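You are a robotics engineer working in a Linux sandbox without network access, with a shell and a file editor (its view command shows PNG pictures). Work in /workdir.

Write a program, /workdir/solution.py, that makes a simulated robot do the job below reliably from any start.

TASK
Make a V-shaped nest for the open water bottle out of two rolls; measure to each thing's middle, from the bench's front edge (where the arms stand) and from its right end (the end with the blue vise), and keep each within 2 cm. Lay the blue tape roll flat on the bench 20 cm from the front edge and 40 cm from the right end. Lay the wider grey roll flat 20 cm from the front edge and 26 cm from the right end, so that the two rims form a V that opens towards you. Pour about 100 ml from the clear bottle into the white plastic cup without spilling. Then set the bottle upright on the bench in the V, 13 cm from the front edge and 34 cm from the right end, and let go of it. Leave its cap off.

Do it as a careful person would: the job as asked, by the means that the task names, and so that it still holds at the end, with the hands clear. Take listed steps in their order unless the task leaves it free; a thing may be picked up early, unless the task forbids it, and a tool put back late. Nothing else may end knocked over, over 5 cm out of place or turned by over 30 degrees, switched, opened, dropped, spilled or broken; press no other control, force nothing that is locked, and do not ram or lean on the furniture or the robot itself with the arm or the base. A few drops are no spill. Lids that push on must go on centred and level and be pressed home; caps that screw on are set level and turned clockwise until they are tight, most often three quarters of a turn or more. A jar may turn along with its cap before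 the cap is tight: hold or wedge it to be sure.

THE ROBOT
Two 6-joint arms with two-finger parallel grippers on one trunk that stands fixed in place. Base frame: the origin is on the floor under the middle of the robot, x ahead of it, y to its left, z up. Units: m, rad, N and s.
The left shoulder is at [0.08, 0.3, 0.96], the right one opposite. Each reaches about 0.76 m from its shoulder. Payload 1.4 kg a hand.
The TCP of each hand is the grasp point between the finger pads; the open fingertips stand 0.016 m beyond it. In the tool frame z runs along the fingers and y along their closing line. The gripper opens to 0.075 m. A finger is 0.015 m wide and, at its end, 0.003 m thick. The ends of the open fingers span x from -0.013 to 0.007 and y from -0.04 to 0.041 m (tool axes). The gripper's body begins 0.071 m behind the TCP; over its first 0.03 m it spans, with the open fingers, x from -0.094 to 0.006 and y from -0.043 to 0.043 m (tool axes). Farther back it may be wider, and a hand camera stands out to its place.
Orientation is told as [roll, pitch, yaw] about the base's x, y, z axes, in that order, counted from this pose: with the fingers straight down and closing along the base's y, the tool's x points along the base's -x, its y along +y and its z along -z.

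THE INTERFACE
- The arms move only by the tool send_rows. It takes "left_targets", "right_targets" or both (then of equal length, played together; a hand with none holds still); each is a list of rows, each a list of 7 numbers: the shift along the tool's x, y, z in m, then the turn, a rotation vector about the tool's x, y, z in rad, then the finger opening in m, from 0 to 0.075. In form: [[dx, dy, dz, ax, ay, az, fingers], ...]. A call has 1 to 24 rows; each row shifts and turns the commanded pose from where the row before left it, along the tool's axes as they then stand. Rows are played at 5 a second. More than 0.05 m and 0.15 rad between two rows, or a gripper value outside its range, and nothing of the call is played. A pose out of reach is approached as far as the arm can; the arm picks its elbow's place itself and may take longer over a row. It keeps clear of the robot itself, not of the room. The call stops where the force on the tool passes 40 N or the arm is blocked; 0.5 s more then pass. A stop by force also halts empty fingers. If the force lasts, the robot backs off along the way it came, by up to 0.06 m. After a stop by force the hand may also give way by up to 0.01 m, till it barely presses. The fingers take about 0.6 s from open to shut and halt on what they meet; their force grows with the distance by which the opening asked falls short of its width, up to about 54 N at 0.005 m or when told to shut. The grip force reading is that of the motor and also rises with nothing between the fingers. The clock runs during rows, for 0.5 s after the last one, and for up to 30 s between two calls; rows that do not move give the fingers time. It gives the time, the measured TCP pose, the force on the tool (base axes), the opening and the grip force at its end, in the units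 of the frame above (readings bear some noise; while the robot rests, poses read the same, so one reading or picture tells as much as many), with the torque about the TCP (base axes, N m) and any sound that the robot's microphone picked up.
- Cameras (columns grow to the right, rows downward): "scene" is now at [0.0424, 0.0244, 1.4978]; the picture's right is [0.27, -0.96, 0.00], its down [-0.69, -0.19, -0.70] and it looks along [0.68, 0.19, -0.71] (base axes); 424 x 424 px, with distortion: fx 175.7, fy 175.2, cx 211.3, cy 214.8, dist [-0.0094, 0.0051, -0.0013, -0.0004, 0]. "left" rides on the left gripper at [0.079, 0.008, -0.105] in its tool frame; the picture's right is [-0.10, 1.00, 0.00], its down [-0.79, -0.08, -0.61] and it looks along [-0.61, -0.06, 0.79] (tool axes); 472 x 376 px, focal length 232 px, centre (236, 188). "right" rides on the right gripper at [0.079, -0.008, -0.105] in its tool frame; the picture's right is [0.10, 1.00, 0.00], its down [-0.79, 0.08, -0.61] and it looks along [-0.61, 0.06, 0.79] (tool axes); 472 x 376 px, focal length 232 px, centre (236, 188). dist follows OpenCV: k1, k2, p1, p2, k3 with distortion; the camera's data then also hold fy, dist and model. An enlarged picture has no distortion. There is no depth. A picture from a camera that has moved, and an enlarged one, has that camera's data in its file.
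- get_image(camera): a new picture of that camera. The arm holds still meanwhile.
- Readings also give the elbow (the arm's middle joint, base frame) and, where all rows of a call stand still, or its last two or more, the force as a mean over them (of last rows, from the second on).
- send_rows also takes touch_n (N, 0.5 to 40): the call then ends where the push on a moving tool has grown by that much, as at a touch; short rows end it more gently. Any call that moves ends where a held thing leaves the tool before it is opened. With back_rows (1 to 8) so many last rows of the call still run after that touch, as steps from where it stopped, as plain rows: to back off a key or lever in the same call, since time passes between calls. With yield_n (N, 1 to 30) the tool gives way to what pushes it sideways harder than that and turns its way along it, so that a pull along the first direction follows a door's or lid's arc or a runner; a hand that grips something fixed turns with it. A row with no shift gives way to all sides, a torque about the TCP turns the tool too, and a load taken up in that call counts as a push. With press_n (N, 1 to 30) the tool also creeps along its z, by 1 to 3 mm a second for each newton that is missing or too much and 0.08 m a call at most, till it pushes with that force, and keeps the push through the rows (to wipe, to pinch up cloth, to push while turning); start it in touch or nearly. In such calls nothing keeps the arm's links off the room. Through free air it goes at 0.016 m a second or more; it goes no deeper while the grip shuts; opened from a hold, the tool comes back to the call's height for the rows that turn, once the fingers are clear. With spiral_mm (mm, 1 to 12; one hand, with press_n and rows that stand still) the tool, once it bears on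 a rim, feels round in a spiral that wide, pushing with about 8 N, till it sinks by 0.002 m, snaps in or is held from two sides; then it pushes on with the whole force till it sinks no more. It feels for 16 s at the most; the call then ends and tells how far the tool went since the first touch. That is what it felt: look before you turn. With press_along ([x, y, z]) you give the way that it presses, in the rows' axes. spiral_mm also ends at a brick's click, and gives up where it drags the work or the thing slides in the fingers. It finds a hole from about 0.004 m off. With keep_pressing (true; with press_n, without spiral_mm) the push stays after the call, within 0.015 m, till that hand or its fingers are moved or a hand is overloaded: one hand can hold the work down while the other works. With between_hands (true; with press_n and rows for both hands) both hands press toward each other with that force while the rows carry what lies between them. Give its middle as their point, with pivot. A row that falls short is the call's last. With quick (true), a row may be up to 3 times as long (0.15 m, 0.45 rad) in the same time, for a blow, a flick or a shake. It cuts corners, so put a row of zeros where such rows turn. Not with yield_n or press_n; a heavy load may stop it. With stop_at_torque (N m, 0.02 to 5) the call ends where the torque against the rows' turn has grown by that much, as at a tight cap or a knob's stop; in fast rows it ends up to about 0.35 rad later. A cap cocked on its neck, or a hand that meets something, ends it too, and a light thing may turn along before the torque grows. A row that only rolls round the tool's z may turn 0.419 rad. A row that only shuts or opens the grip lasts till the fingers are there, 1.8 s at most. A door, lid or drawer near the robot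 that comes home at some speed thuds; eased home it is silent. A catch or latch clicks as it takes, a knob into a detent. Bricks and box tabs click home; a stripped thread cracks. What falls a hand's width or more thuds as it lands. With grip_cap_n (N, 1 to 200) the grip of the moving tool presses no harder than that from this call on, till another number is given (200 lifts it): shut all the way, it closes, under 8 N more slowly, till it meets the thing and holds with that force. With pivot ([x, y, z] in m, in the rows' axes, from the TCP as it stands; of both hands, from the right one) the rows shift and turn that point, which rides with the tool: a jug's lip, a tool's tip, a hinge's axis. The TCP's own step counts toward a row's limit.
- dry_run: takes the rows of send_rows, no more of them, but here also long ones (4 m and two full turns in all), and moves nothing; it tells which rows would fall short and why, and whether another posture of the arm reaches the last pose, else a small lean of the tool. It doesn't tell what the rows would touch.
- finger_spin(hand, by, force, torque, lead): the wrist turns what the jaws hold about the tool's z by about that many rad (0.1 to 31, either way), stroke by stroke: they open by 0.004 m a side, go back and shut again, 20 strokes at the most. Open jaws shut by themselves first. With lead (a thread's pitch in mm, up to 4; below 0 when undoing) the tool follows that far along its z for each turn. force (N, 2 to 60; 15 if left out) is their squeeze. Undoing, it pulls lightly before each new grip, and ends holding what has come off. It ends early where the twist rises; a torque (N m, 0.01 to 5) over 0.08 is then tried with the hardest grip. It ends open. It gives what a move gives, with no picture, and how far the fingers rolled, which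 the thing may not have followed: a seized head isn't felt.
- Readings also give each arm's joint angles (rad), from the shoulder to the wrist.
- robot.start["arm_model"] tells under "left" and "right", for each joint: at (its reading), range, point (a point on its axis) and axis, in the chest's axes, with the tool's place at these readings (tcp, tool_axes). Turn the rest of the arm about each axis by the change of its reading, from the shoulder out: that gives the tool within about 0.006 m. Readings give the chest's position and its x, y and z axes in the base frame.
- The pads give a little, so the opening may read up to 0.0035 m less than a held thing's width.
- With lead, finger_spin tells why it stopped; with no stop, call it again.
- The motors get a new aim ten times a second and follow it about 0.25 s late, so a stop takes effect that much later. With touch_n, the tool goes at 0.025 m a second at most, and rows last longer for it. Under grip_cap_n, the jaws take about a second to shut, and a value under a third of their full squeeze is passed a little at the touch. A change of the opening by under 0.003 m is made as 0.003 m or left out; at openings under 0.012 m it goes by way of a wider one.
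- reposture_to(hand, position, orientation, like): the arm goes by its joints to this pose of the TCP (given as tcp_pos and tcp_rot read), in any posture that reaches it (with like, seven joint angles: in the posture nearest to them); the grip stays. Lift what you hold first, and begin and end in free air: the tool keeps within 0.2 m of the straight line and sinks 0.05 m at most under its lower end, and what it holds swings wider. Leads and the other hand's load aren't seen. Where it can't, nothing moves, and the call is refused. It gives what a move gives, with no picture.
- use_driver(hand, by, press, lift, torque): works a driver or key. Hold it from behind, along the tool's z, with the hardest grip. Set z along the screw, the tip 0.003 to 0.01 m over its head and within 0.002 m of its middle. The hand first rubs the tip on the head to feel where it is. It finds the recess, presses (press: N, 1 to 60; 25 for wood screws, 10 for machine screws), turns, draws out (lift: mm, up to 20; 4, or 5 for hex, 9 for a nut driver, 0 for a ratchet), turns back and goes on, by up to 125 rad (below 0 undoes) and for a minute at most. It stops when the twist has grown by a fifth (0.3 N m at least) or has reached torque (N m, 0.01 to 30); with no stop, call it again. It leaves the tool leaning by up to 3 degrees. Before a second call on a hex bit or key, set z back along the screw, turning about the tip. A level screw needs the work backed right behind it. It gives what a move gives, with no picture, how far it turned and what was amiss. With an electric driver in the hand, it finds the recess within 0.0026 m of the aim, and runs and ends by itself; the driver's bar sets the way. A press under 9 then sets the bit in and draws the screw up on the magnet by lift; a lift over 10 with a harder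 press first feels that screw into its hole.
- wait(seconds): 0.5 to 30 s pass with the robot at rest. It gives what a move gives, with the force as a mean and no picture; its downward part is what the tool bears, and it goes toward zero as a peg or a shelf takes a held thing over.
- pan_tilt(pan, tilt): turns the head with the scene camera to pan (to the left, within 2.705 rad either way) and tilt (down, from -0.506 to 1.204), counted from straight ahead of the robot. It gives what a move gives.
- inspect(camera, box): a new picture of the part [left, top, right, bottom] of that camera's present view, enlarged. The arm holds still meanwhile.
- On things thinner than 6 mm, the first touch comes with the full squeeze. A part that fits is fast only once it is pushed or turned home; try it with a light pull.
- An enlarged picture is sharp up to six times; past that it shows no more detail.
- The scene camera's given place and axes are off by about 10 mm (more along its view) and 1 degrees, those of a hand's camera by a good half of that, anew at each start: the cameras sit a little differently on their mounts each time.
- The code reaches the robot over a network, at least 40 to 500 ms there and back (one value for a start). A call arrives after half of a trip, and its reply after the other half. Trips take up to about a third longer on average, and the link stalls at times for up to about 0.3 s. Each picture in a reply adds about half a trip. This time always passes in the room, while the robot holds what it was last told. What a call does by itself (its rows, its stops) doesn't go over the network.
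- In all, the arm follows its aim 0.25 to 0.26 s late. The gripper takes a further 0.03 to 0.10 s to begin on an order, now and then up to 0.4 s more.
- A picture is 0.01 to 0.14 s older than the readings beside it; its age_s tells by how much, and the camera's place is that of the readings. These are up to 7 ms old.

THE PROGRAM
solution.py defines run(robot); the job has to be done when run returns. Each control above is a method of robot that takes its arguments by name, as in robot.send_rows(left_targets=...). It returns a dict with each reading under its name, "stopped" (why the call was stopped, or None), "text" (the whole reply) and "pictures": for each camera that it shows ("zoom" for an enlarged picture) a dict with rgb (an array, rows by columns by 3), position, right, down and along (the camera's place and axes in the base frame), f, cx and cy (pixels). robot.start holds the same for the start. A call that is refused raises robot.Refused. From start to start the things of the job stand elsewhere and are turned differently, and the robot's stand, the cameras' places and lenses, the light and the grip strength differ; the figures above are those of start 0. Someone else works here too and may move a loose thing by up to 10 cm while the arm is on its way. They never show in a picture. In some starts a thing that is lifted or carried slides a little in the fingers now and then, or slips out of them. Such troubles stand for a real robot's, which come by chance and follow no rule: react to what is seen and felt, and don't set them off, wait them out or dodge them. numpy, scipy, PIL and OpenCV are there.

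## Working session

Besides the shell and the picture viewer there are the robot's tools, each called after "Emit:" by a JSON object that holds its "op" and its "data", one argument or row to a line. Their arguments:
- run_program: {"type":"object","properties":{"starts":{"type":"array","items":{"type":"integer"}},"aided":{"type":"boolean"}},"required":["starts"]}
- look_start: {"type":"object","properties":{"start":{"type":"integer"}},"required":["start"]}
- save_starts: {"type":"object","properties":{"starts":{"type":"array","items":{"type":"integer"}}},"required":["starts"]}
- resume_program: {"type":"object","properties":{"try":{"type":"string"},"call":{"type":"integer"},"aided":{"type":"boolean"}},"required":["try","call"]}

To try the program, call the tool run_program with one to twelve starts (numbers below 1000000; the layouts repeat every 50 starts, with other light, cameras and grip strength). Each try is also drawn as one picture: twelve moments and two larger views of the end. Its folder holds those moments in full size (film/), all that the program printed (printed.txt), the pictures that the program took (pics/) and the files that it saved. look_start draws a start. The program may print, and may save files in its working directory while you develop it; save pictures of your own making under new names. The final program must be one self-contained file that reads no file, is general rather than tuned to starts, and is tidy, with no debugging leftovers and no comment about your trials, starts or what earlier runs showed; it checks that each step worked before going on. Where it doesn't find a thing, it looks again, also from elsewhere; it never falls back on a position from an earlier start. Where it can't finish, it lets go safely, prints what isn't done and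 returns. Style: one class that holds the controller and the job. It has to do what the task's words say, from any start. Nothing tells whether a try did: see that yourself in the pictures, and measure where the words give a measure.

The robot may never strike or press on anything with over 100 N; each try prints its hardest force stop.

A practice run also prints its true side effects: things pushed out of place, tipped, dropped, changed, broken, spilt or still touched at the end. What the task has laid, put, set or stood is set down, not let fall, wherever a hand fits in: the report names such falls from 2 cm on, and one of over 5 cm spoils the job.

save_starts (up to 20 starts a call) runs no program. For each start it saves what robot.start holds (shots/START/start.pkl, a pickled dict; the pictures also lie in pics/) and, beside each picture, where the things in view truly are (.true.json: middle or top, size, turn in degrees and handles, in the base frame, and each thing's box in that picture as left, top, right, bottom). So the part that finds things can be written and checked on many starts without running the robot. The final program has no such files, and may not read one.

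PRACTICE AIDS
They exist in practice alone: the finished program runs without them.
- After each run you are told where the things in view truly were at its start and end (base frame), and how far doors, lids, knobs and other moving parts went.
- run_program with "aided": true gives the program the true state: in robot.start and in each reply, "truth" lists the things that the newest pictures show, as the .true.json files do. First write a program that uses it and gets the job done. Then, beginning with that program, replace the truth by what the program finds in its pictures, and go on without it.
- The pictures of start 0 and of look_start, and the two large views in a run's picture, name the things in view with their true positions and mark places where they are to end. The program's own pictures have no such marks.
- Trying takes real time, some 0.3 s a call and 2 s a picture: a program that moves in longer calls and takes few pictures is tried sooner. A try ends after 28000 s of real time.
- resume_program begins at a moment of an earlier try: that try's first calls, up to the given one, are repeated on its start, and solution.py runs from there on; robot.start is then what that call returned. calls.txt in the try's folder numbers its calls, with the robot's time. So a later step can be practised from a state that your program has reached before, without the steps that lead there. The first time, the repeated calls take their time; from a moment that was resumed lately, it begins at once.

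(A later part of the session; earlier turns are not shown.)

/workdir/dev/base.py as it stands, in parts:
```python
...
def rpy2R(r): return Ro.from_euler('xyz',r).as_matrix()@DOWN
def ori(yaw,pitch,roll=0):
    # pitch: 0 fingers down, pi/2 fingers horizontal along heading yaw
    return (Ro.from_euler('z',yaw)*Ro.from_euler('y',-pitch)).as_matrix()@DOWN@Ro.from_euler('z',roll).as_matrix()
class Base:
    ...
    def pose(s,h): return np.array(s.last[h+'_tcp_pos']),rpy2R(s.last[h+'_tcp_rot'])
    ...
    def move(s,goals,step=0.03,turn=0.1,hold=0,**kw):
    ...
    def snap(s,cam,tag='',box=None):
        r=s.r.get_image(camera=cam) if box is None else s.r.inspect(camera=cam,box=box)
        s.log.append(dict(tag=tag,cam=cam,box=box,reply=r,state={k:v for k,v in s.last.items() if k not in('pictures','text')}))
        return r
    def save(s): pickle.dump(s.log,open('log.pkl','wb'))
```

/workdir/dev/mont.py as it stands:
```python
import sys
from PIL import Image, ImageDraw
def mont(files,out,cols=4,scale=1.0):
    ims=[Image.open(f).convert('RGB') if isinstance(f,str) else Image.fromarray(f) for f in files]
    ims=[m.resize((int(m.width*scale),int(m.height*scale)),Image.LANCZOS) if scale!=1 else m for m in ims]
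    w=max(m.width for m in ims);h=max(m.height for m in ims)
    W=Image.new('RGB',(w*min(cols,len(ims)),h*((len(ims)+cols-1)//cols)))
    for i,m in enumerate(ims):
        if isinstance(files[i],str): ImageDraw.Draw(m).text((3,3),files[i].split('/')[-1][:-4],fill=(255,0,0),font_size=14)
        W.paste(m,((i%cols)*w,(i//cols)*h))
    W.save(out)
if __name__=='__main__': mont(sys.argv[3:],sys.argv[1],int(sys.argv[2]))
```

View /workdir/pics/a.png

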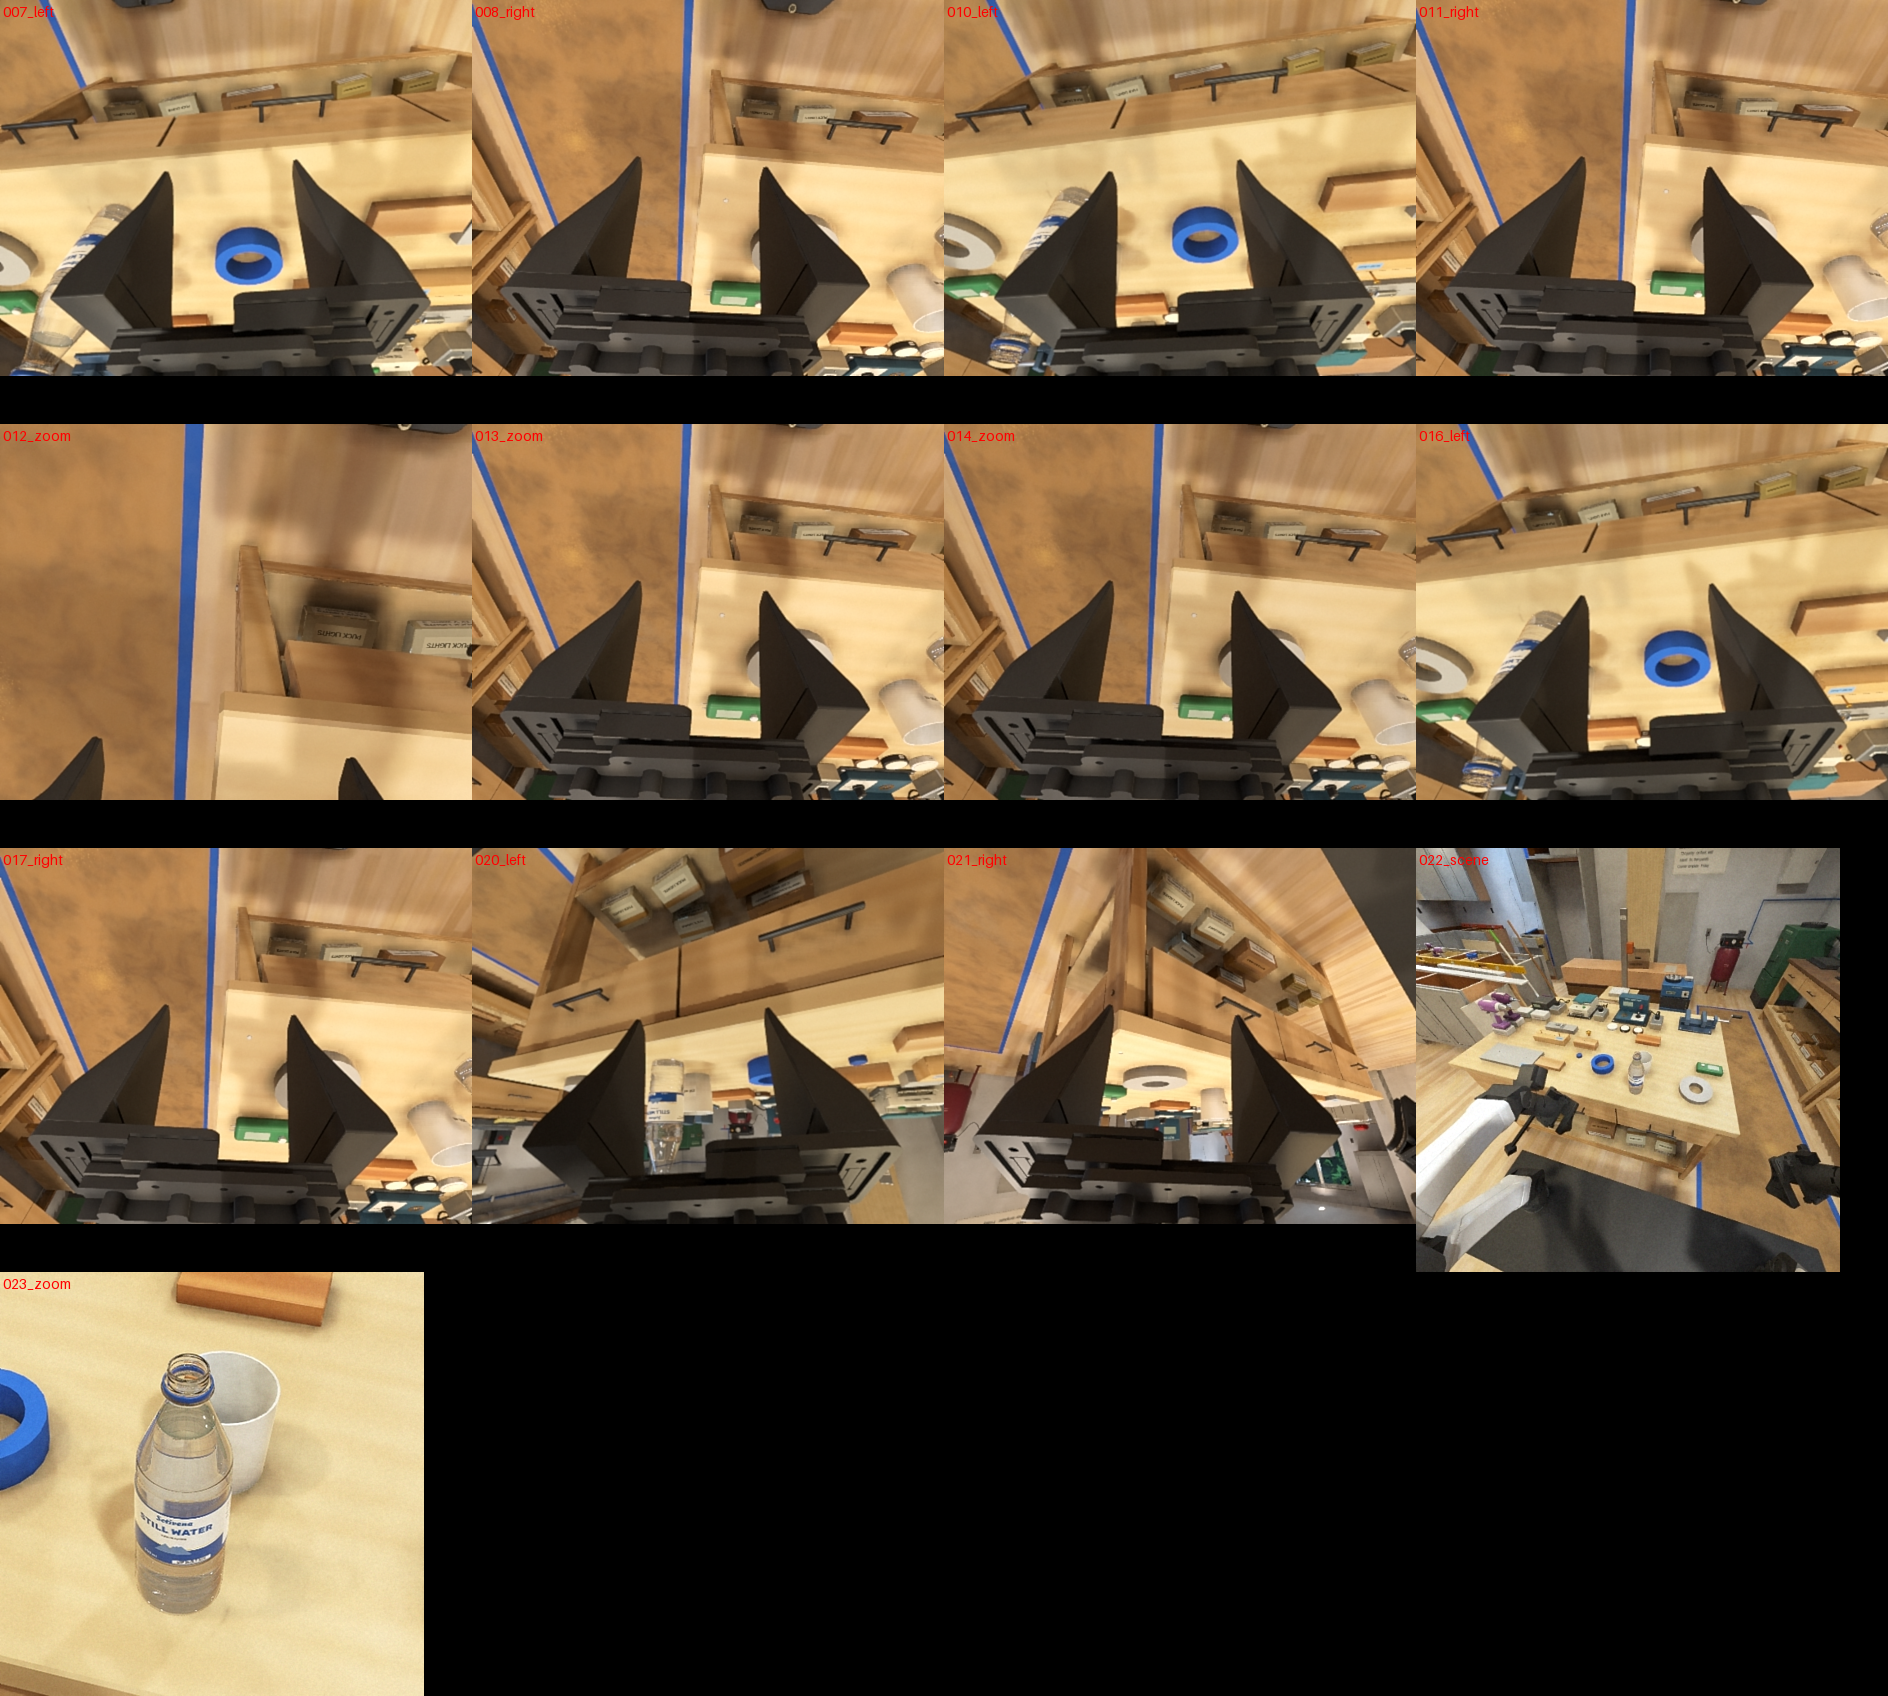

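```bash
cd /workdir
cat > dev/kin.py <<'E'
import numpy as np
from scipy.spatial.transform import Rotation as Ro
BASE={'left':np.array([0.06,0.3,0.96]),'right':np.array([0.06,-0.3,0.96])}
LO=np.array([-2.58,-1.536,0.035,-1.536,-1.536,-2.059]);HI=np.array([2.58,2.059,3.054,1.536,1.536,2.059])
def Rz(a): c,s=np.cos(a),np.sin(a); return np.array([[c,-s,0],[s,c,0],[0,0,1]])
def Ry(a): c,s=np.cos(a),np.sin(a); return np.array([[c,0,s],[0,1,0],[-s,0,c]])
def Rx(a): c,s=np.cos(a),np.sin(a); return np.array([[1,0,0],[0,c,-s],[0,s,c]])
FWD=np.array([[0,0,1.],[0,1,0],[-1,0,0]])
def fk(h,q,pts=False):
    R=Rz(q[0]); p=BASE[h]+R@[0.02,0,0]; P=[p]
    R=R@Ry(q[1]); p=p+R@[0,0,0.264]; P.append(p)
    R=R@Ry(q[2]-np.pi/2); p=p+R@[0.245,0,0.06]; P.append(p)
    R=R@Ry(q[3]); p=p+R@[0.074,0,0]; P.append(p)
    R=R@Rz(q[4])@Rx(q[5]); p=p+R@[0.1663,0,-0.044]; P.append(p)
    return (p,R@FWD,P) if pts else (p,R@FWD)
def ik(h,p,R):
    W=p-0.044*R[:,0]-0.1663*R[:,2]-BASE[h]
    a=np.arctan2(W[1],W[0]); M=Rz(-a)@R@FWD.T; z=M[:,0]
    b=np.arcsin(np.clip(z[1],-1,1)); t=np.arctan2(-z[2],z[0])
    N=Rz(-b)@Ry(-t)@M; roll=np.arctan2(N[2,1],N[1,1])
    r=np.hypot(W[0],W[1])-0.02-0.074*np.cos(t); zz=W[2]+0.074*np.sin(t)
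    l1,l2,off=0.264,np.hypot(0.245,0.06),np.arctan2(0.06,0.245)
    c=(r*r+zz*zz-l1*l1-l2*l2)/(2*l1*l2)
    if abs(c)>1: return None
    e=np.arccos(c); s=np.arctan2(r,zz)-np.arctan2(l2*np.sin(e),l1+l2*np.cos(e))
    el=e+off
    return np.array([a,s,el,t-s-el+np.pi/2,b,roll])
def margin(q): return -1 if q is None else min((q-LO).min(),(HI-q).min())
def qread(h,j):
    j=np.array(j); sg=-1 if h=='left' else 1
    return np.array([sg*j[0],j[1],j[3],j[4],-sg*(j[5]-np.pi/2),sg*j[6]])
E
cat > dev/t.py <<'E'
import sys; sys.path.insert(0,'dev')
from kin import *; from base import *
L=pickle.load(open('runs/005_start0/log.pkl','rb'))
for l in L[-5:-2]:
  for h in ['left','right']:
    st=l['state']; q=qread(h,st[h+'_joint angles']); p,R=fk(h,q)
    print(h,q,p-st[h+'_tcp_pos'],Ro.from_matrix(R@rpy2R(st[h+'_tcp_rot']).T).as_rotvec(),ik(h,p,R)-q)
for z in [0.875,0.92,0.95,1.0,1.05,1.1,1.15,1.2,1.25,1.3]:
    o=[]
    for ph in [0,15,30,40,45,50,55,60,70,80,90]:
        rs=[r for r in np.arange(0.15,0.85,0.005) if margin(ik('left',np.array([0.06+r,0.3,z]),ori(0,np.radians(ph))))>0.03]
        o.append('%d:%.2f-%.3f'%(ph,min(rs),max(rs)) if rs else '%d:-'%ph)
    print(z,*o)
E
python3 dev/t.py
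```

```text
left [-0.024   0.3     1.262   1.529  -0.0068  0.016 ] [0.0002 0.0004 0.0001] [-0.001   0.0003  0.0019] [-0. -0.  0. -0.  0. -0.]
right [ 0.014   0.291   1.299   1.527  -0.0022  0.007 ] [-0.0001 -0.      0.0003] [-0.     -0.0016  0.002 ] [-0. -0.  0. -0.  0. -0.]
left [ 0.202  -0.581   2.389   0.899  -0.2758  0.469 ] [ 0.0002 -0.0001  0.0002] [ 0.0002 -0.001  -0.    ] [-0.  0.  0.  0.  0. -0.]
right [-0.433  -0.393   2.297   1.03    0.4538 -0.97  ] [-0.0003  0.0002 -0.    ] [-0.0005  0.0012 -0.0004] [ 0.  0. -0.  0.  0.  0.]
left [ 0.202  -0.581   2.389   0.899  -0.2758  0.469 ] [ 0.0002 -0.0001  0.0002] [ 0.0002 -0.001  -0.    ] [-0.  0.  0.  0.  0. -0.]
right [-0.433  -0.393   2.297   1.03    0.4538 -0.97  ] [-0.0003  0.0002 -0.    ] [-0.0005  0.0012 -0.0004] [ 0.  0. -0.  0.  0.  0.]
0.875 0:0.15-0.460 15:0.15-0.530 30:0.15-0.595 40:0.15-0.640 45:0.15-0.660 50:0.15-0.680 55:0.22-0.700 60:0.27-0.715 70:0.32-0.745 80:0.37-0.765 90:0.51-0.770
0.92 0:0.15-0.435 15:0.15-0.510 30:0.15-0.580 40:0.15-0.625 45:0.15-0.645 50:0.15-0.670 55:0.15-0.690 60:0.18-0.705 70:0.28-0.740 80:0.33-0.760 90:0.44-0.775
0.95 0:0.15-0.410 15:0.15-0.495 30:0.15-0.565 40:0.15-0.615 45:0.15-0.635 50:0.15-0.660 55:0.15-0.680 60:0.16-0.700 70:0.21-0.730 80:0.31-0.755 90:0.35-0.775
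1.0 0:0.15-0.340 15:0.15-0.460 30:0.15-0.540 40:0.15-0.590 45:0.15-0.615 50:0.15-0.635 55:0.15-0.660 60:0.15-0.680 70:0.18-0.720 80:0.22-0.745 90:0.30-0.765
1.05 0:- 15:0.15-0.400 30:0.15-0.505 40:0.15-0.555 45:0.15-0.585 50:0.15-0.610 55:0.15-0.635 60:0.15-0.655 70:0.15-0.700 80:0.19-0.730 90:0.23-0.755
1.1 0:- 15:- 30:0.15-0.455 40:0.15-0.515 45:0.15-0.545 50:0.15-0.570 55:0.15-0.600 60:0.15-0.625 70:0.15-0.670 80:0.16-0.710 90:0.19-0.740
1.15 0:- 15:- 30:0.24-0.350 40:0.15-0.460 45:0.15-0.495 50:0.15-0.525 55:0.15-0.555 60:0.15-0.585 70:0.15-0.640 80:0.16-0.685 90:0.17-0.720
1.2 0:- 15:- 30:- 40:0.26-0.350 45:0.19-0.420 50:0.15-0.460 55:0.15-0.500 60:0.15-0.530 70:0.15-0.595 80:0.16-0.650 90:0.17-0.690
1.25 0:- 15:- 30:- 40:- 45:- 50:0.26-0.345 55:0.18-0.415 60:0.15-0.460 70:0.15-0.535 80:0.16-0.600 90:0.17-0.650
1.3 0:- 15:- 30:- 40:- 45:- 50:- 55:- 60:0.26-0.330 70:0.15-0.455 80:0.16-0.540 90:0.17-0.605
```

```bash
cd /workdir; cat >> dev/base.py <<'E'
    def jmove(s,goals,dq=0.09,hold=1,**kw):
        qs={}
        for h,g in goals.items():
            q0=ik(h,*s.cmd[h]); q1=ik(h,np.array(g[0],float),g[1])
            assert margin(q1)>0.0,(h,g,q1)
            qs[h]=(q0,q1)
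            if len(g)>2: s.w[h]=g[2]
        n=max(1,*[int(np.ceil(np.abs(b-a).sum()/1.6/dq)) for a,b in qs.values()],*[int(np.ceil(np.abs(b-a).max()/dq*1.3)) for a,b in qs.values()])
        while True:
            rows={}
            for h,(a,b) in qs.items():
                P=[fk(h,a+(b-a)*i/n) for i in range(n+1)]
                rows[h]=[[*map(float,R0.T@(p1-p0)),*map(float,Ro.from_matrix(R0.T@R1).as_rotvec()),s.w[h]] for (p0,R0),(p1,R1) in zip(P,P[1:])]+[[0,0,0,0,0,0,s.w[h]]]*hold
            A=np.concatenate(list(rows.values()))
            if np.linalg.norm(A[:,:3],axis=1).max()<0.04 and np.linalg.norm(A[:,3:6],axis=1).max()<0.13: break
            n+=1
        for i in range(0,n+hold,24):
            s.last=s.r.send_rows(**{h+'_targets':v[i:i+24] for h,v in rows.items()},**kw)
            if s.last['stopped']: print('STOP',s.last['stopped']); break
        for h,g in goals.items():
            s.cmd[h]=(np.array(g[0],float),g[1]) if not s.last['stopped'] else s.pose(h)
            p,R=s.pose(h)
            print('%.1f'%s.last['clock'],h,'goal',np.array(g[0]),'err',p-g[0],np.degrees(Ro.from_matrix(R@g[1].T).as_rotvec()).round(1),'F',s.last[h+'_force'],'w',s.last[h+'_gripper_width'],s.last[h+'_finger_force'])
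        return s.last
def cyl(h,az,r,z,pitch,dyaw=0,roll=0):
    az=np.radians(az)
    return (BASE[h]*[1,1,0]+[r*np.cos(az),r*np.sin(az),z],ori(az+np.radians(dyaw),np.radians(pitch),np.radians(roll)))
E
cat > dev/p2.py <<'E'
def run(robot):
    b=Base(robot)
    L,R='left','right'
    b.move({h:(b.cmd[h][0]+[-0.06,0,0.06],ori(0,0)) for h in(L,R)})
    b.jmove({L:cyl(L,0,0.24,1.1,30),R:cyl(R,0,0.24,1.1,30)})
    b.snap(L,'open');b.snap(R,'open')
    P=[((-25,0.30,1.17,37),(25,0.30,1.17,37)),
       ((-15,0.38,1.17,40),(15,0.40,1.17,42)),
       ((-35,0.30,1.2,42),(5,0.38,1.1,27)),
       ((-5,0.30,1.15,30,-20),(20,0.42,1.07,25,15)),
       ((-20,0.30,1.25,52),(30,0.30,1.25,52)),
       ((10,0.40,1.15,36,-30),(-10,0.40,1.15,36,35)),
       ((-10,0.36,1.2,45,0,40),(10,0.36,1.2,45,0,-40)),
       ((-10,0.36,1.2,45,0,-40),(10,0.36,1.2,45,0,40)),
       ((-15,0.38,1.17,40),(15,0.40,1.17,42)),
       ((-25,0.30,1.17,37),(25,0.30,1.17,37))]
    for i,(l,r) in enumerate(P):
        try:
            b.jmove({L:(*cyl(L,*l),0.0 if i else 0.075),R:(*cyl(R,*r),0.0 if i else 0.075)})
        except AssertionError as e: print('skip',i,e); continue
        b.snap(L,str(i));b.snap(R,str(i))
    b.save()
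E
cat dev/kin.py dev/base.py dev/p2.py > solution.py
```

```text
(no output)
```

Emit:
{"op": "run_program", "data": {
  "starts": [0,3,4],
  "aided": true
}}

```text
start 0: the program ran to its end; ended at 36 s after 31 calls; force stops 0; side effects: none; picture: runs/006_start0/film.png
truly, at the start (base frame, m): painter's tape roll middle [0.613, 0.31, 0.878], turned 90.0 degrees; edge banding roll middle [0.577, -0.136, 0.871], turned -5.0 degrees; water bottle middle [0.517, 0.118, 0.966], turned -87.0 degrees; empty mixing cup middle [0.644, 0.115, 0.903], turned -98.0 degrees; main bench middle drawer middle [0.601, 0.4, 0.719], slid to 0.0 (shut 0.0, open 0.36); oak flooring sample middle [0.55, 0.57, 0.871], turned -90.0 degrees; moisture meter middle [0.72, -0.207, 0.874], turned -90.0 degrees; oak filler block middle [0.74, 0.46, 0.88], turned -90.0 degrees; main bench right drawer middle [0.601, -0.027, 0.719], slid to 0.0 (shut 0.0, open 0.36)
truly, at the end (base frame, m): painter's tape roll middle [0.613, 0.31, 0.878], turned 90.0 degrees; main bench top top [0.55, 0.4, 0.86], turned -90.0 degrees; edge banding roll middle [0.577, -0.136, 0.871], turned -5.0 degrees; water bottle middle [0.517, 0.118, 0.966], turned -87.0 degrees; empty mixing cup middle [0.644, 0.115, 0.903], turned -98.0 degrees
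truly, parts that move: main bench middle drawer slides from 0 (shut) to 360 (open) mm: 0 at the start, 0 to 0 on the way, 0 at the end; main bench right drawer slides from 0 (shut) to 360 (open) mm: 0 at the start, 0 to 0 on the way, 0 at the end; moisture meter button slides from 0 (shut) to 4 (open) mm: -0 at the start, -0 to -0 on the way, -0 at the end
.0025] [ 0.   0.4 -0.2] F [0.7, -1.3, -1.0] w 0.075 0.0
3.8 right goal [ 0.3 -0.3  1.1] err [ 0.0014 -0.0008 -0.0032] [-0.1  0.7  0.2] F [0.4, -2.0, -1.0] w 0.075 0.0
7.1 left goal [0.3319 0.1732 1.17  ] err [0.0003 0.0023 0.0013] [-0.1 -0.2  0.2] F [-1.9, 2.6, -4.3] w 0.075 0.1
7.1 right goal [ 0.3319 -0.1732  1.17  ] err [ 0.     -0.0012  0.0007] [ 0.2 -0.  -0.5] F [-2.2, -1.1, -4.3] w 0.075 0.0
10.1 left goal [0.4271 0.2016 1.17  ] err [-0.0024  0.0003 -0.0002] [ 0.2  0.1 -0.2] F [-4.1, -0.4, -4.7] w 0.0 41.6
10.1 right goal [ 0.4464 -0.1965  1.17  ] err [-0.0026 -0.0003  0.0009] [-0.2  0.1  0. ] F [-4.5, -0.8, -4.2] w 0.0 36.9
12.9 left goal [0.3057 0.1279 1.2   ] err [ 0.0035 -0.0004 -0.0001] [-0.2  0.  -0.1] F [1.3, 1.3, -0.1] w 0.0 41.8
12.9 right goal [ 0.4386 -0.2669  1.1   ] err [-0.0005  0.0012  0.0044] [ 0.1 -0.9  0.1] F [1.2, 0.0, 2.0] w 0.0 37.6
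16.5 left goal [0.3589 0.2739 1.15  ] err [-0.0003 -0.0001  0.0016] [ 0.  -0.3 -0. ] F [1.4, -0.9, 3.0] w 0.0 42.5
16.5 right goal [ 0.4547 -0.1564  1.07  ] err [ 0.0005 -0.0015  0.0011] [ 0.1 -0.1 -0.6] F [6.4, 1.3, 4.7] w 0.0 37.2
20.0 left goal [0.3419 0.1974 1.25  ] err [ 0.0001 -0.0005 -0.0046] [ 0.2  0.8 -0.2] F [0.9, 0.0, 2.3] w 0.0 41.5
20.0 right goal [ 0.3198 -0.15    1.25  ] err [ 0.0016 -0.0001 -0.0004] [0.  0.5 0.3] F [0.4, 0.3, -1.8] w 0.0 37.4
skip 5 ('left', (array([0.4539, 0.3695, 1.15  ]), array([[-0.7602,  0.342 ,  0.5523],
       [ 0.2767,  0.9397, -0.201 ],
       [-0.5878,  0.    , -0.809 ]]), 0.0), array([ 0.2641,  0.4096,  0.6519,  1.544 , -0.345 ,  0.5175]))
23.7 left goal [0.4145 0.2375 1.2   ] err [-0.0025 -0.0016  0.0011] [-0.4  0.  -0.4] F [3.6, -0.8, 6.5] w 0.0 41.7
23.7 right goal [ 0.4145 -0.2375  1.2   ] err [-0.002   0.0018  0.0013] [0.5 0.1 0.3] F [-2.3, 0.8, -2.7] w 0.0 37.9
29.1 left goal [0.4145 0.2375 1.2   ] err [ 0.0011 -0.0006 -0.0019] [ 0.7 -0.1 -0.4] F [0.1, -1.4, -2.5] w 0.0 41.5
29.1 right goal [ 0.4145 -0.2375  1.2   ] err [ 0.0004 -0.0001  0.0002] [-0.3  0.  -0.1] F [-3.9, 1.1, -6.1] w 0.0 37.2
32.7 left goal [0.4271 0.2016 1.17  ] err [-0.0004  0.0013  0.0006] [-0.8 -0.1  0.1] F [-2.9, 1.5, -4.1] w 0.0 41.6
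32.7 right goal [ 0.4464 -0.1965  1.17  ] err [-0.0006 -0.0007  0.0017] [ 0.3 -0.1 -0.2] F [2.1, 0.1, 2.3] w 0.0 36.8
35.5 left goal [0.3319 0.1732 1.17  ] err [ 0.0037 -0.0008  0.0004] [-0.3 -0.4  0.2] F [2.9, -0.6, 4.8] w 0.0 41.4
35.5 right goal [ 0.3319 -0.1732  1.17  ] err [ 0.0047 -0.0006  0.0015] [ 0.4 -0.4 -0.3] F [2.9, -0.1, 3.8] w 0.0 37.3

start 3: the program ran to its end; ended at 42 s after 31 calls; force stops 0; side effects: none; picture: runs/006_start3/film.png
truly, at the start (base frame, m): painter's tape roll middle [0.57, 0.27, 0.878], turned -90.0 degrees; main bench top top [0.5, 0.35, 0.86], turned -90.0 degrees; edge banding roll middle [0.539, -0.219, 0.871], turned 84.0 degrees; water bottle middle [0.43, 0.045, 0.966], turned -94.0 degrees; empty mixing cup middle [0.591, 0.05, 0.903], turned 90.0 degrees; lid middle [0.6, 0.41, 0.866], turned -90.0 degrees; main bench middle drawer middle [0.551, 0.35, 0.719], slid to 0.0 (shut 0.0, open 0.36); oak flooring sample middle [0.5, 0.52, 0.871], turned -90.0 degrees; moisture meter middle [0.67, -0.257, 0.874], turned -90.0 degrees; moisture meter button middle [0.67, -0.215, 0.893], slid to -0.0 (shut 0.0, open 0.004); oak filler block middle [0.69, 0.41, 0.88], turned -90.0 degrees; main bench right drawer middle [0.551, -0.077, 0.719], slid to 0.0 (shut 0.0, open 0.36); brass knob middle [0.79, 0.44, 0.875], turned -90.0 degrees; hanging cleat middle [0.69, 0.63, 0.879], turned -90.0 degrees
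truly, at the end (base frame, m): painter's tape roll middle [0.57, 0.27, 0.878], turned -90.0 degrees; main bench top top [0.5, 0.35, 0.86], turned -90.0 degrees; edge banding roll middle [0.539, -0.219, 0.871], turned 84.0 degrees; water bottle middle [0.43, 0.045, 0.966], turned -94.0 degrees; empty mixing cup middle [0.591, 0.05, 0.903], turned 90.0 degrees; moisture meter button middle [0.67, -0.215, 0.893], slid to -0.0 (shut 0.0, open 0.004)
truly, parts that move: main bench middle drawer slides from 0 (shut) to 360 (open) mm: 0 at the start, 0 to 0 on the way, 0 at the end; moisture meter button slides from 0 (shut) to 4 (open) mm: -0 at the start, -0 to -0 on the way, -0 at the end; main bench right drawer slides from 0 (shut) to 360 (open) mm: 0 at the start, 0 to 0 on the way, 0 at the end
25] [0.  0.3 0. ] F [0.7, -0.2, -2.3] w 0.0751 0.1
4.0 right goal [ 0.3 -0.3  1.1] err [ 0.0022 -0.0001 -0.0026] [0.2 0.1 0.1] F [0.5, 0.0, -2.0] w 0.0751 0.2
7.9 left goal [0.3319 0.1732 1.17  ] err [-0.0006  0.0004 -0.0005] [-0.2 -0.4 -0.1] F [-2.0, 2.1, -4.9] w 0.0751 0.0
7.9 right goal [ 0.3319 -0.1732  1.17  ] err [ 0.0003  0.0008 -0.0002] [ 0.3 -0.   0. ] F [-1.4, -1.4, -2.6] w 0.0751 0.0
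11.2 left goal [0.4271 0.2016 1.17  ] err [-0.0029 -0.0005  0.0003] [ 0.2  0.2 -0. ] F [-2.8, -0.2, -2.8] w 0.0 40.8
11.2 right goal [ 0.4464 -0.1965  1.17  ] err [-0.0032  0.0004  0.0003] [0.1 0.4 0.1] F [0.0, -1.2, 0.8] w 0.0 39.7
14.5 left goal [0.3057 0.1279 1.2   ] err [ 0.0038 -0.0007  0.0002] [-0.3 -0.1  0.1] F [1.7, -0.1, 2.3] w 0.0 40.5
14.5 right goal [ 0.4386 -0.2669  1.1   ] err [-0.0004  0.0009  0.0024] [-0.1 -0.4  0.2] F [-2.9, 1.2, -3.4] w 0.0 39.3
18.9 left goal [0.3589 0.2739 1.15  ] err [ 0.0008 -0.0007  0.0027] [ 0.1 -0.7  0.1] F [-1.7, -1.0, -1.4] w 0.0 40.6
18.9 right goal [ 0.4547 -0.1564  1.07  ] err [-0.0021 -0.0026  0.0024] [-0.3 -0.4 -0.6] F [-1.4, -1.5, -0.4] w 0.0 39.4
23.0 left goal [0.3419 0.1974 1.25  ] err [ 0.0016 -0.0008 -0.0022] [ 0.2  0.7 -0.2] F [0.4, 0.6, 1.1] w 0.0 39.9
23.0 right goal [ 0.3198 -0.15    1.25  ] err [ 0.0022  0.0014 -0.0018] [0.1 0.  0.3] F [0.5, -0.4, -1.0] w 0.0 38.8
skip 5 ('left', (array([0.4539, 0.3695, 1.15  ]), array([[-0.7602,  0.342 ,  0.5523],
       [ 0.2767,  0.9397, -0.201 ],
       [-0.5878,  0.    , -0.809 ]]), 0.0), array([ 0.2641,  0.4096,  0.6519,  1.544 , -0.345 ,  0.5175]))
27.1 left goal [0.4145 0.2375 1.2   ] err [-0.0034 -0.0018  0.0033] [-0.5 -0.3 -0.3] F [-0.6, -1.3, 2.5] w 0.0 40.9
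27.1 right goal [ 0.4145 -0.2375  1.2   ] err [-0.0023  0.0004  0.0024] [ 0.3 -0.1  0.2] F [0.3, 0.3, 2.2] w 0.0 38.9
33.0 left goal [0.4145 0.2375 1.2   ] err [ 0.0006 -0.0006 -0.0001] [ 0.4 -0.2 -0.3] F [-0.4, -0.7, -1.5] w 0.0 40.2
33.0 right goal [ 0.4145 -0.2375  1.2   ] err [ 0.0007 -0.0002 -0.0016] [-0.4  0.2  0.5] F [1.7, 0.9, 3.6] w 0.0 39.5
37.2 left goal [0.4271 0.2016 1.17  ] err [-0.0003  0.0009  0.0009] [-0.2 -0.   0.3] F [3.0, -0.4, 4.4] w 0.0 40.5
37.2 right goal [ 0.4464 -0.1965  1.17  ] err [-0.0009 -0.0002  0.0004] [ 0.4  0.1 -0.2] F [-3.8, -0.3, -5.0] w 0.0 39.5
40.4 left goal [0.3319 0.1732 1.17  ] err [ 0.0036 -0.0002  0.0009] [-0.2 -0.4  0.2] F [1.7, -0.3, 2.8] w 0.0 40.8
40.4 right goal [ 0.3319 -0.1732  1.17  ] err [0.0027 0.0012 0.0011] [ 0.4 -0.4  0.3] F [1.4, -0.5, 1.5] w 0.0 39.4

start 4: the program ran to its end; ended at 29 s after 31 calls; force stops 0; side effects: none; picture: runs/006_start4/film.png
truly, at the start (base frame, m): painter's tape roll middle [0.67, 0.27, 0.878], turned -90.0 degrees; main bench top top [0.6, 0.35, 0.86], turned -90.0 degrees; edge banding roll middle [0.621, -0.253, 0.871], turned 170.0 degrees; water bottle middle [0.528, 0.235, 0.966], turned -170.0 degrees; empty mixing cup middle [0.687, 0.089, 0.903], turned 100.0 degrees; oak flooring sample middle [0.6, 0.52, 0.871], turned -90.0 degrees; main bench middle drawer middle [0.651, 0.35, 0.719], slid to 0.0 (shut 0.0, open 0.36); lid middle [0.7, 0.41, 0.866], turned -90.0 degrees; main bench right drawer middle [0.651, -0.077, 0.719], slid to 0.0 (shut 0.0, open 0.36); moisture meter middle [0.77, -0.257, 0.874], turned -90.0 degrees; moisture meter button middle [0.77, -0.215, 0.893], slid to -0.0 (shut 0.0, open 0.004); oak filler block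 middle [0.79, 0.41, 0.88], turned -90.0 degrees
truly, at the end (base frame, m): painter's tape roll middle [0.67, 0.27, 0.878], turned -90.0 degrees; main bench top top [0.6, 0.35, 0.86], turned -90.0 degrees; edge banding roll middle [0.621, -0.253, 0.871], turned 170.0 degrees; water bottle middle [0.528, 0.235, 0.966], turned -170.0 degrees; empty mixing cup middle [0.687, 0.089, 0.903], turned 100.0 degrees
truly, parts that move: main bench middle drawer slides from 0 (shut) to 360 (open) mm: 0 at the start, 0 to 0 on the way, 0 at the end; main bench right drawer slides from 0 (shut) to 360 (open) mm: 0 at the start, 0 to 0 on the way, 0 at the end; moisture meter button slides from 0 (shut) to 4 (open) mm: -0 at the start, -0 to -0 on the way, -0 at the end
5] [-0.1  0.3  0.2] F [0.0, -0.4, -2.8] w 0.075 0.2
3.7 right goal [ 0.3 -0.3  1.1] err [ 0.0001  0.0009 -0.0018] [-0.1  0.6 -0.1] F [0.6, 0.3, -1.0] w 0.075 0.0
6.4 left goal [0.3319 0.1732 1.17  ] err [ 0.0018 -0.0008 -0.0012] [-0.2 -0.1 -0. ] F [-0.9, 2.6, -1.7] w 0.075 0.1
6.4 right goal [ 0.3319 -0.1732  1.17  ] err [ 0.0019 -0.0008 -0.0006] [ 0.1 -0.1 -0.6] F [-2.3, -1.9, -3.3] w 0.075 0.1
8.5 left goal [0.4271 0.2016 1.17  ] err [-0.0018  0.0011  0.    ] [-0.1  0.3  0.1] F [-1.0, -0.5, -1.0] w 0.0 42.8
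8.5 right goal [ 0.4464 -0.1965  1.17  ] err [0.0005 0.0022 0.0031] [-0.1 -0.3  0.4] F [4.3, 2.3, 6.0] w 0.0 41.3
10.6 left goal [0.3057 0.1279 1.2   ] err [ 0.0038 -0.001   0.0036] [-0.1 -0.4 -0.2] F [3.2, 0.6, 5.4] w 0.0 42.7
10.6 right goal [ 0.4386 -0.2669  1.1   ] err [-0.0006  0.003   0.0032] [ 0.  -0.5  0.5] F [2.6, 1.0, 3.4] w 0.0 41.2
13.6 left goal [0.3589 0.2739 1.15  ] err [-0.0002 -0.0007  0.0023] [ 0.3 -0.5  0.3] F [-1.4, -1.5, -1.2] w 0.0 42.9
13.6 right goal [ 0.4547 -0.1564  1.07  ] err [-0.0001 -0.0011  0.0019] [-0.  -0.1 -0.7] F [-6.1, -2.1, -3.4] w 0.0 41.4
16.6 left goal [0.3419 0.1974 1.25  ] err [ 0.0025  0.0002 -0.005 ] [ 0.5  0.9 -0.4] F [-0.1, 1.3, -1.7] w 0.0 42.7
16.6 right goal [ 0.3198 -0.15    1.25  ] err [ 0.0019  0.002  -0.0025] [-0.2  0.6 -0. ] F [0.5, 0.7, 0.0] w 0.0 41.0
skip 5 ('left', (array([0.4539, 0.3695, 1.15  ]), array([[-0.7602,  0.342 ,  0.5523],
       [ 0.2767,  0.9397, -0.201 ],
       [-0.5878,  0.    , -0.809 ]]), 0.0), array([ 0.2641,  0.4096,  0.6519,  1.544 , -0.345 ,  0.5175]))
19.5 left goal [0.4145 0.2375 1.2   ] err [-0.0016 -0.0018 -0.0004] [-0.4  0.3 -0.2] F [-2.5, 0.4, -1.4] w 0.0 42.4
19.5 right goal [ 0.4145 -0.2375  1.2   ] err [-0.0037  0.003   0.0029] [ 0.6 -0.1  0.1] F [-1.1, 0.5, 1.2] w 0.0 41.0
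24.2 left goal [0.4145 0.2375 1.2   ] err [ 0.0001  0.0001 -0.0025] [ 0.5  0.3 -0.2] F [2.3, -1.4, 3.9] w 0.0 42.8
24.2 right goal [ 0.4145 -0.2375  1.2   ] err [-0.001   0.0009  0.0001] [-0.3 -0.   0.3] F [-0.4, 0.7, 0.7] w 0.0 41.3
27.1 left goal [0.4271 0.2016 1.17  ] err [-0.0013  0.0006  0.0005] [-0.3 -0.1  0.2] F [-3.1, 2.1, -4.5] w 0.0 42.5
27.1 right goal [ 0.4464 -0.1965  1.17  ] err [-0.0031 -0.0001 -0.0014] [ 0.4  0.5 -0.5] F [-3.8, -0.9, -4.4] w 0.0 41.5
29.2 left goal [0.3319 0.1732 1.17  ] err [ 0.0034 -0.0009 -0.0001] [-0.1 -0.3  0. ] F [2.1, 0.5, 2.4] w 0.0 42.5
29.2 right goal [ 0.3319 -0.1732  1.17  ] err [ 0.0041  0.0015 -0.001 ] [-0.   0.  -0.5] F [4.1, 0.7, 5.9] w 0.0 41.1
```

```bash
cd /workdir; python3 - <<'E'
import sys; sys.path.insert(0,'dev')
from mont import *; import pickle,numpy as np
L=pickle.load(open('runs/006_start0/log.pkl','rb'))
mont([np.ascontiguousarray(l['reply']['pictures'][l['cam']]['rgb'][::-1,::-1]) for l in L[:16]],'pics/a.png',4)
E
```

```text
(no output)
```

View /workdir/pics/a.png

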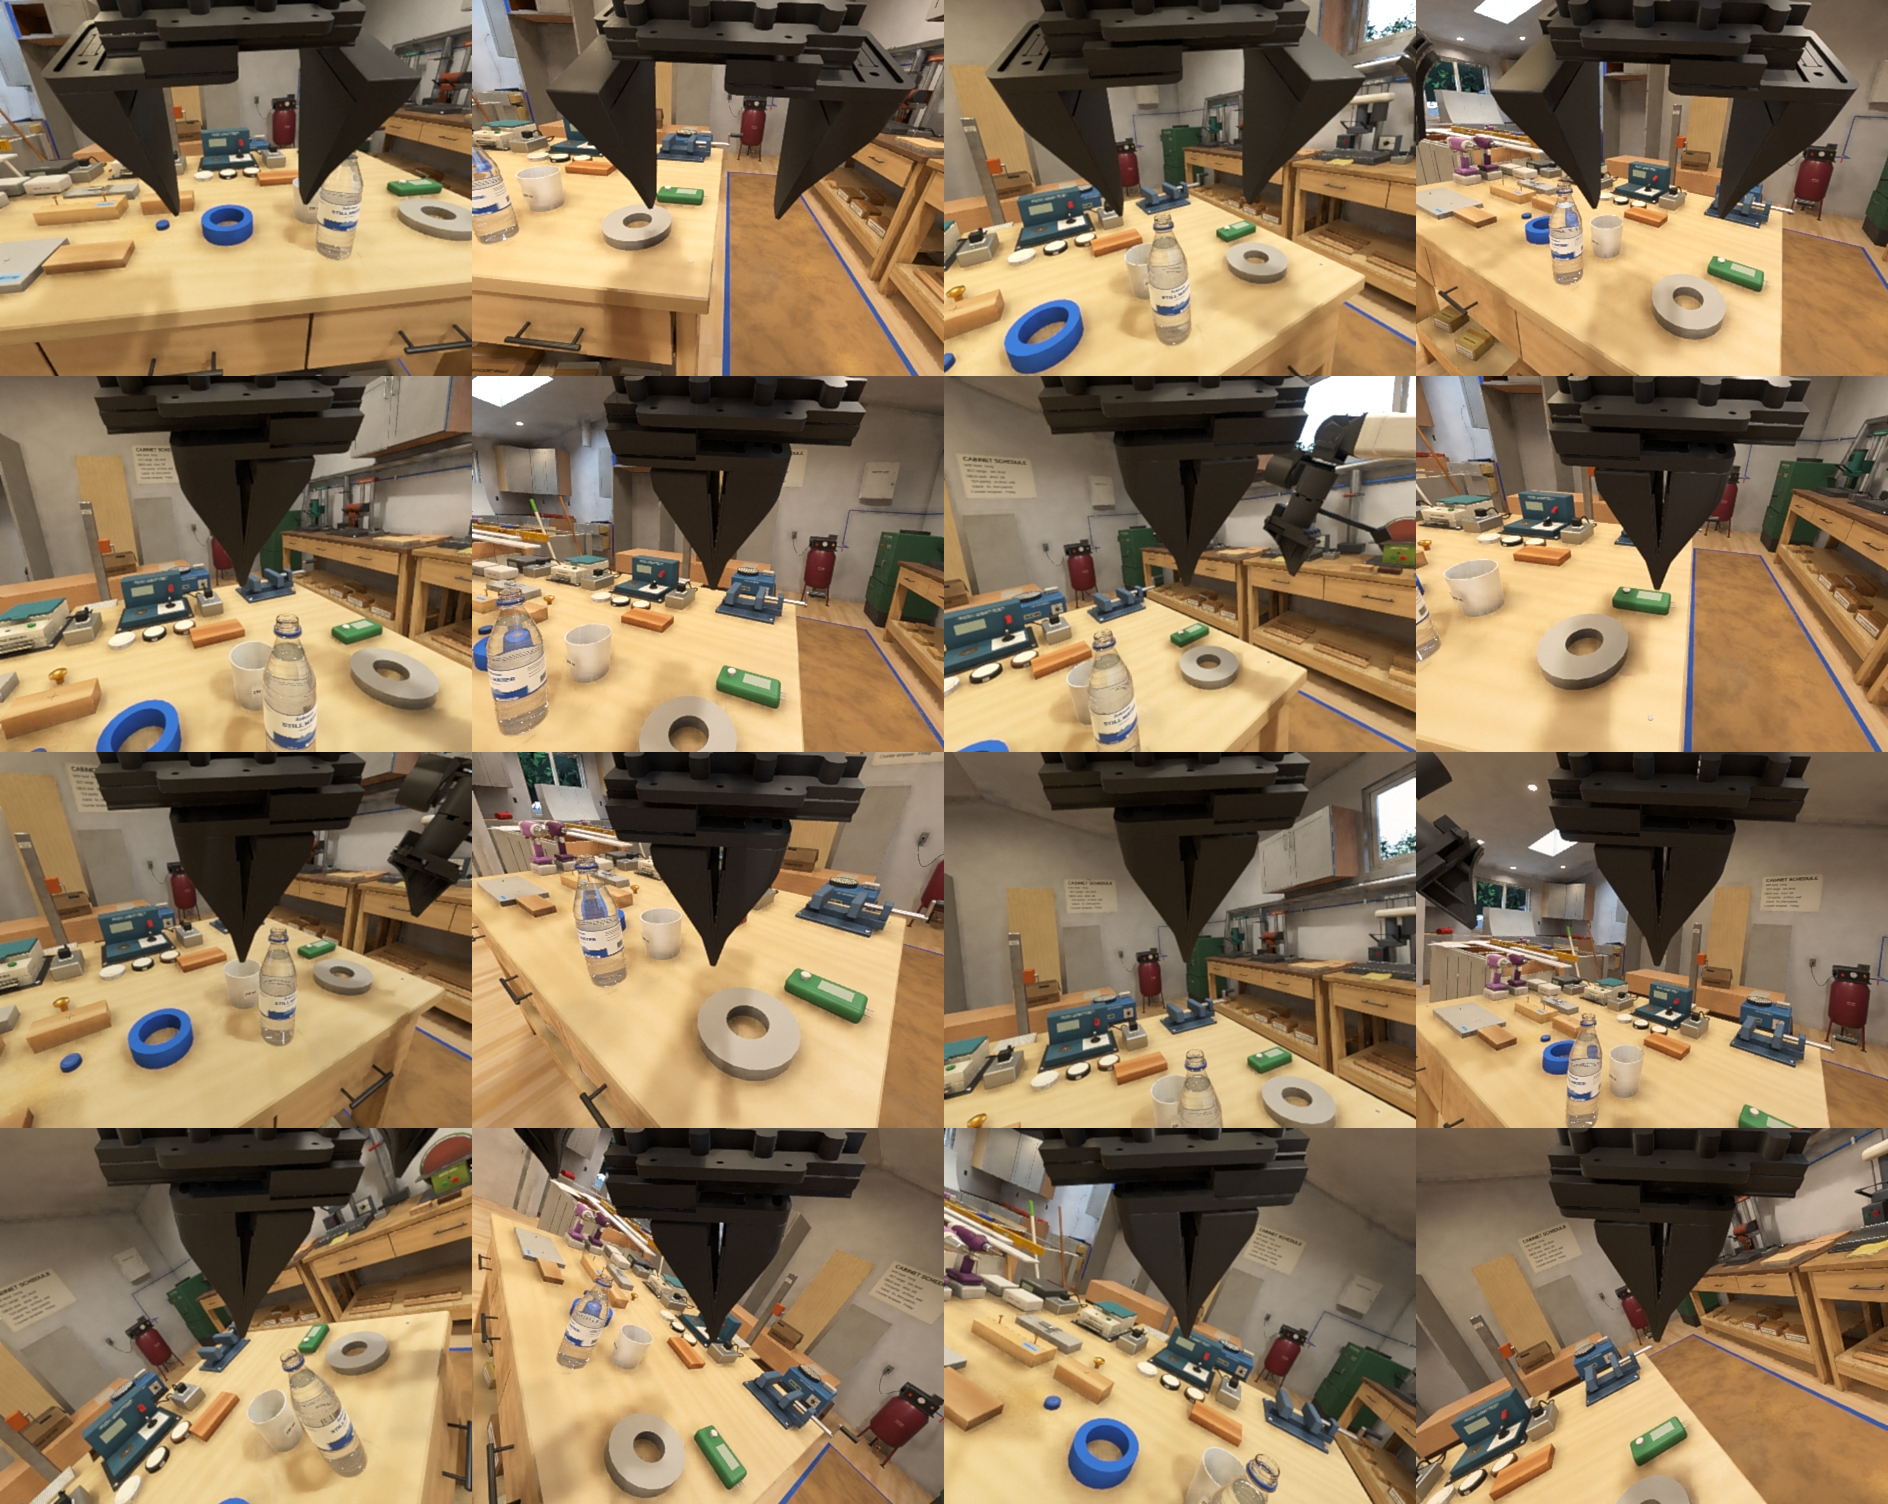

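```bash
cd /workdir; cat > dev/ov.py <<'E'
import sys; sys.path.insert(0,'/workdir/dev')
from mont import *; import pickle,json,numpy as np,cv2
from kin import *
def truth(s):
    T={}
    for c in ['scene','left','right']:
        for t in json.load(open(f'/workdir/shots/{s%50}/pics/000_{c}.true.json'))['things']: T[t['name']]=t
    d=T['main bench right drawer']['centre']
    return dict(tape=np.array(T["painter's tape roll"]['centre'][:2]),grey=np.array(T['edge banding roll']['centre'][:2]),bottle=np.array(T['water bottle']['centre'][:2]),cup=np.array(T['empty mixing cup']['centre'][:2]),corner=np.array([d[0]-0.179,d[1]-0.273]))
def cam(p): return np.array(p['position']),np.array([p['right'],p['down'],p['along']]).T
def proj(p,X,pose=None):
    o,R=pose or cam(p); c=(X-o)@R
    return np.c_[p['f']*c[:,0]/c[:,2]+p['cx'],p['f']*c[:,1]/c[:,2]+p['cy']],c[:,2]
def circ(c,r,z,n=60):
    a=np.linspace(0,2*np.pi,n); return np.c_[c[0]+r*np.cos(a),c[1]+r*np.sin(a),np.full(n,z)]
def curves(T):
    x,y=T['corner']; t=np.linspace(0,1,60)
    return [circ(T['tape'],.056,.896),circ(T['tape'],.038,.896),circ(T['grey'],.07,.882),circ(T['grey'],.028,.882),circ(T['cup'],.041,.945),circ(T['bottle'],.032,.87),circ(T['bottle'],.013,1.073),np.c_[x+0*t,y+t*1.2,.86+0*t],np.c_[x+t*.9,y+0*t,.86+0*t]]
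def draw(p,C,pose=None,k=2,flip=True):
    im=cv2.resize(p['rgb'],None,fx=k,fy=k,interpolation=cv2.INTER_CUBIC)
    for X in C:
        uv,z=proj(p,X,pose)
        for u in uv[z>0.03]:
            if abs(u).max()<3000: cv2.circle(im,(int(round((u[0]+.5)*k-.5)),int(round((u[1]+.5)*k-.5))),1,(255,0,0),-1)
    return np.ascontiguousarray(im[::-1,::-1]) if flip else im
if __name__=='__main__':
    out=[]
    for s in [0,3,4]:
        L=pickle.load(open(f'runs/006_start{s}/log.pkl','rb'))
        for i in [0,1,8,9]:
            l=L[i]; out.append(draw(l['reply']['pictures'][l['cam']],curves(truth(s)),k=1))
    mont(out,'pics/a.png',4)
E
python3 dev/ov.py
```

```text
(no output)
```

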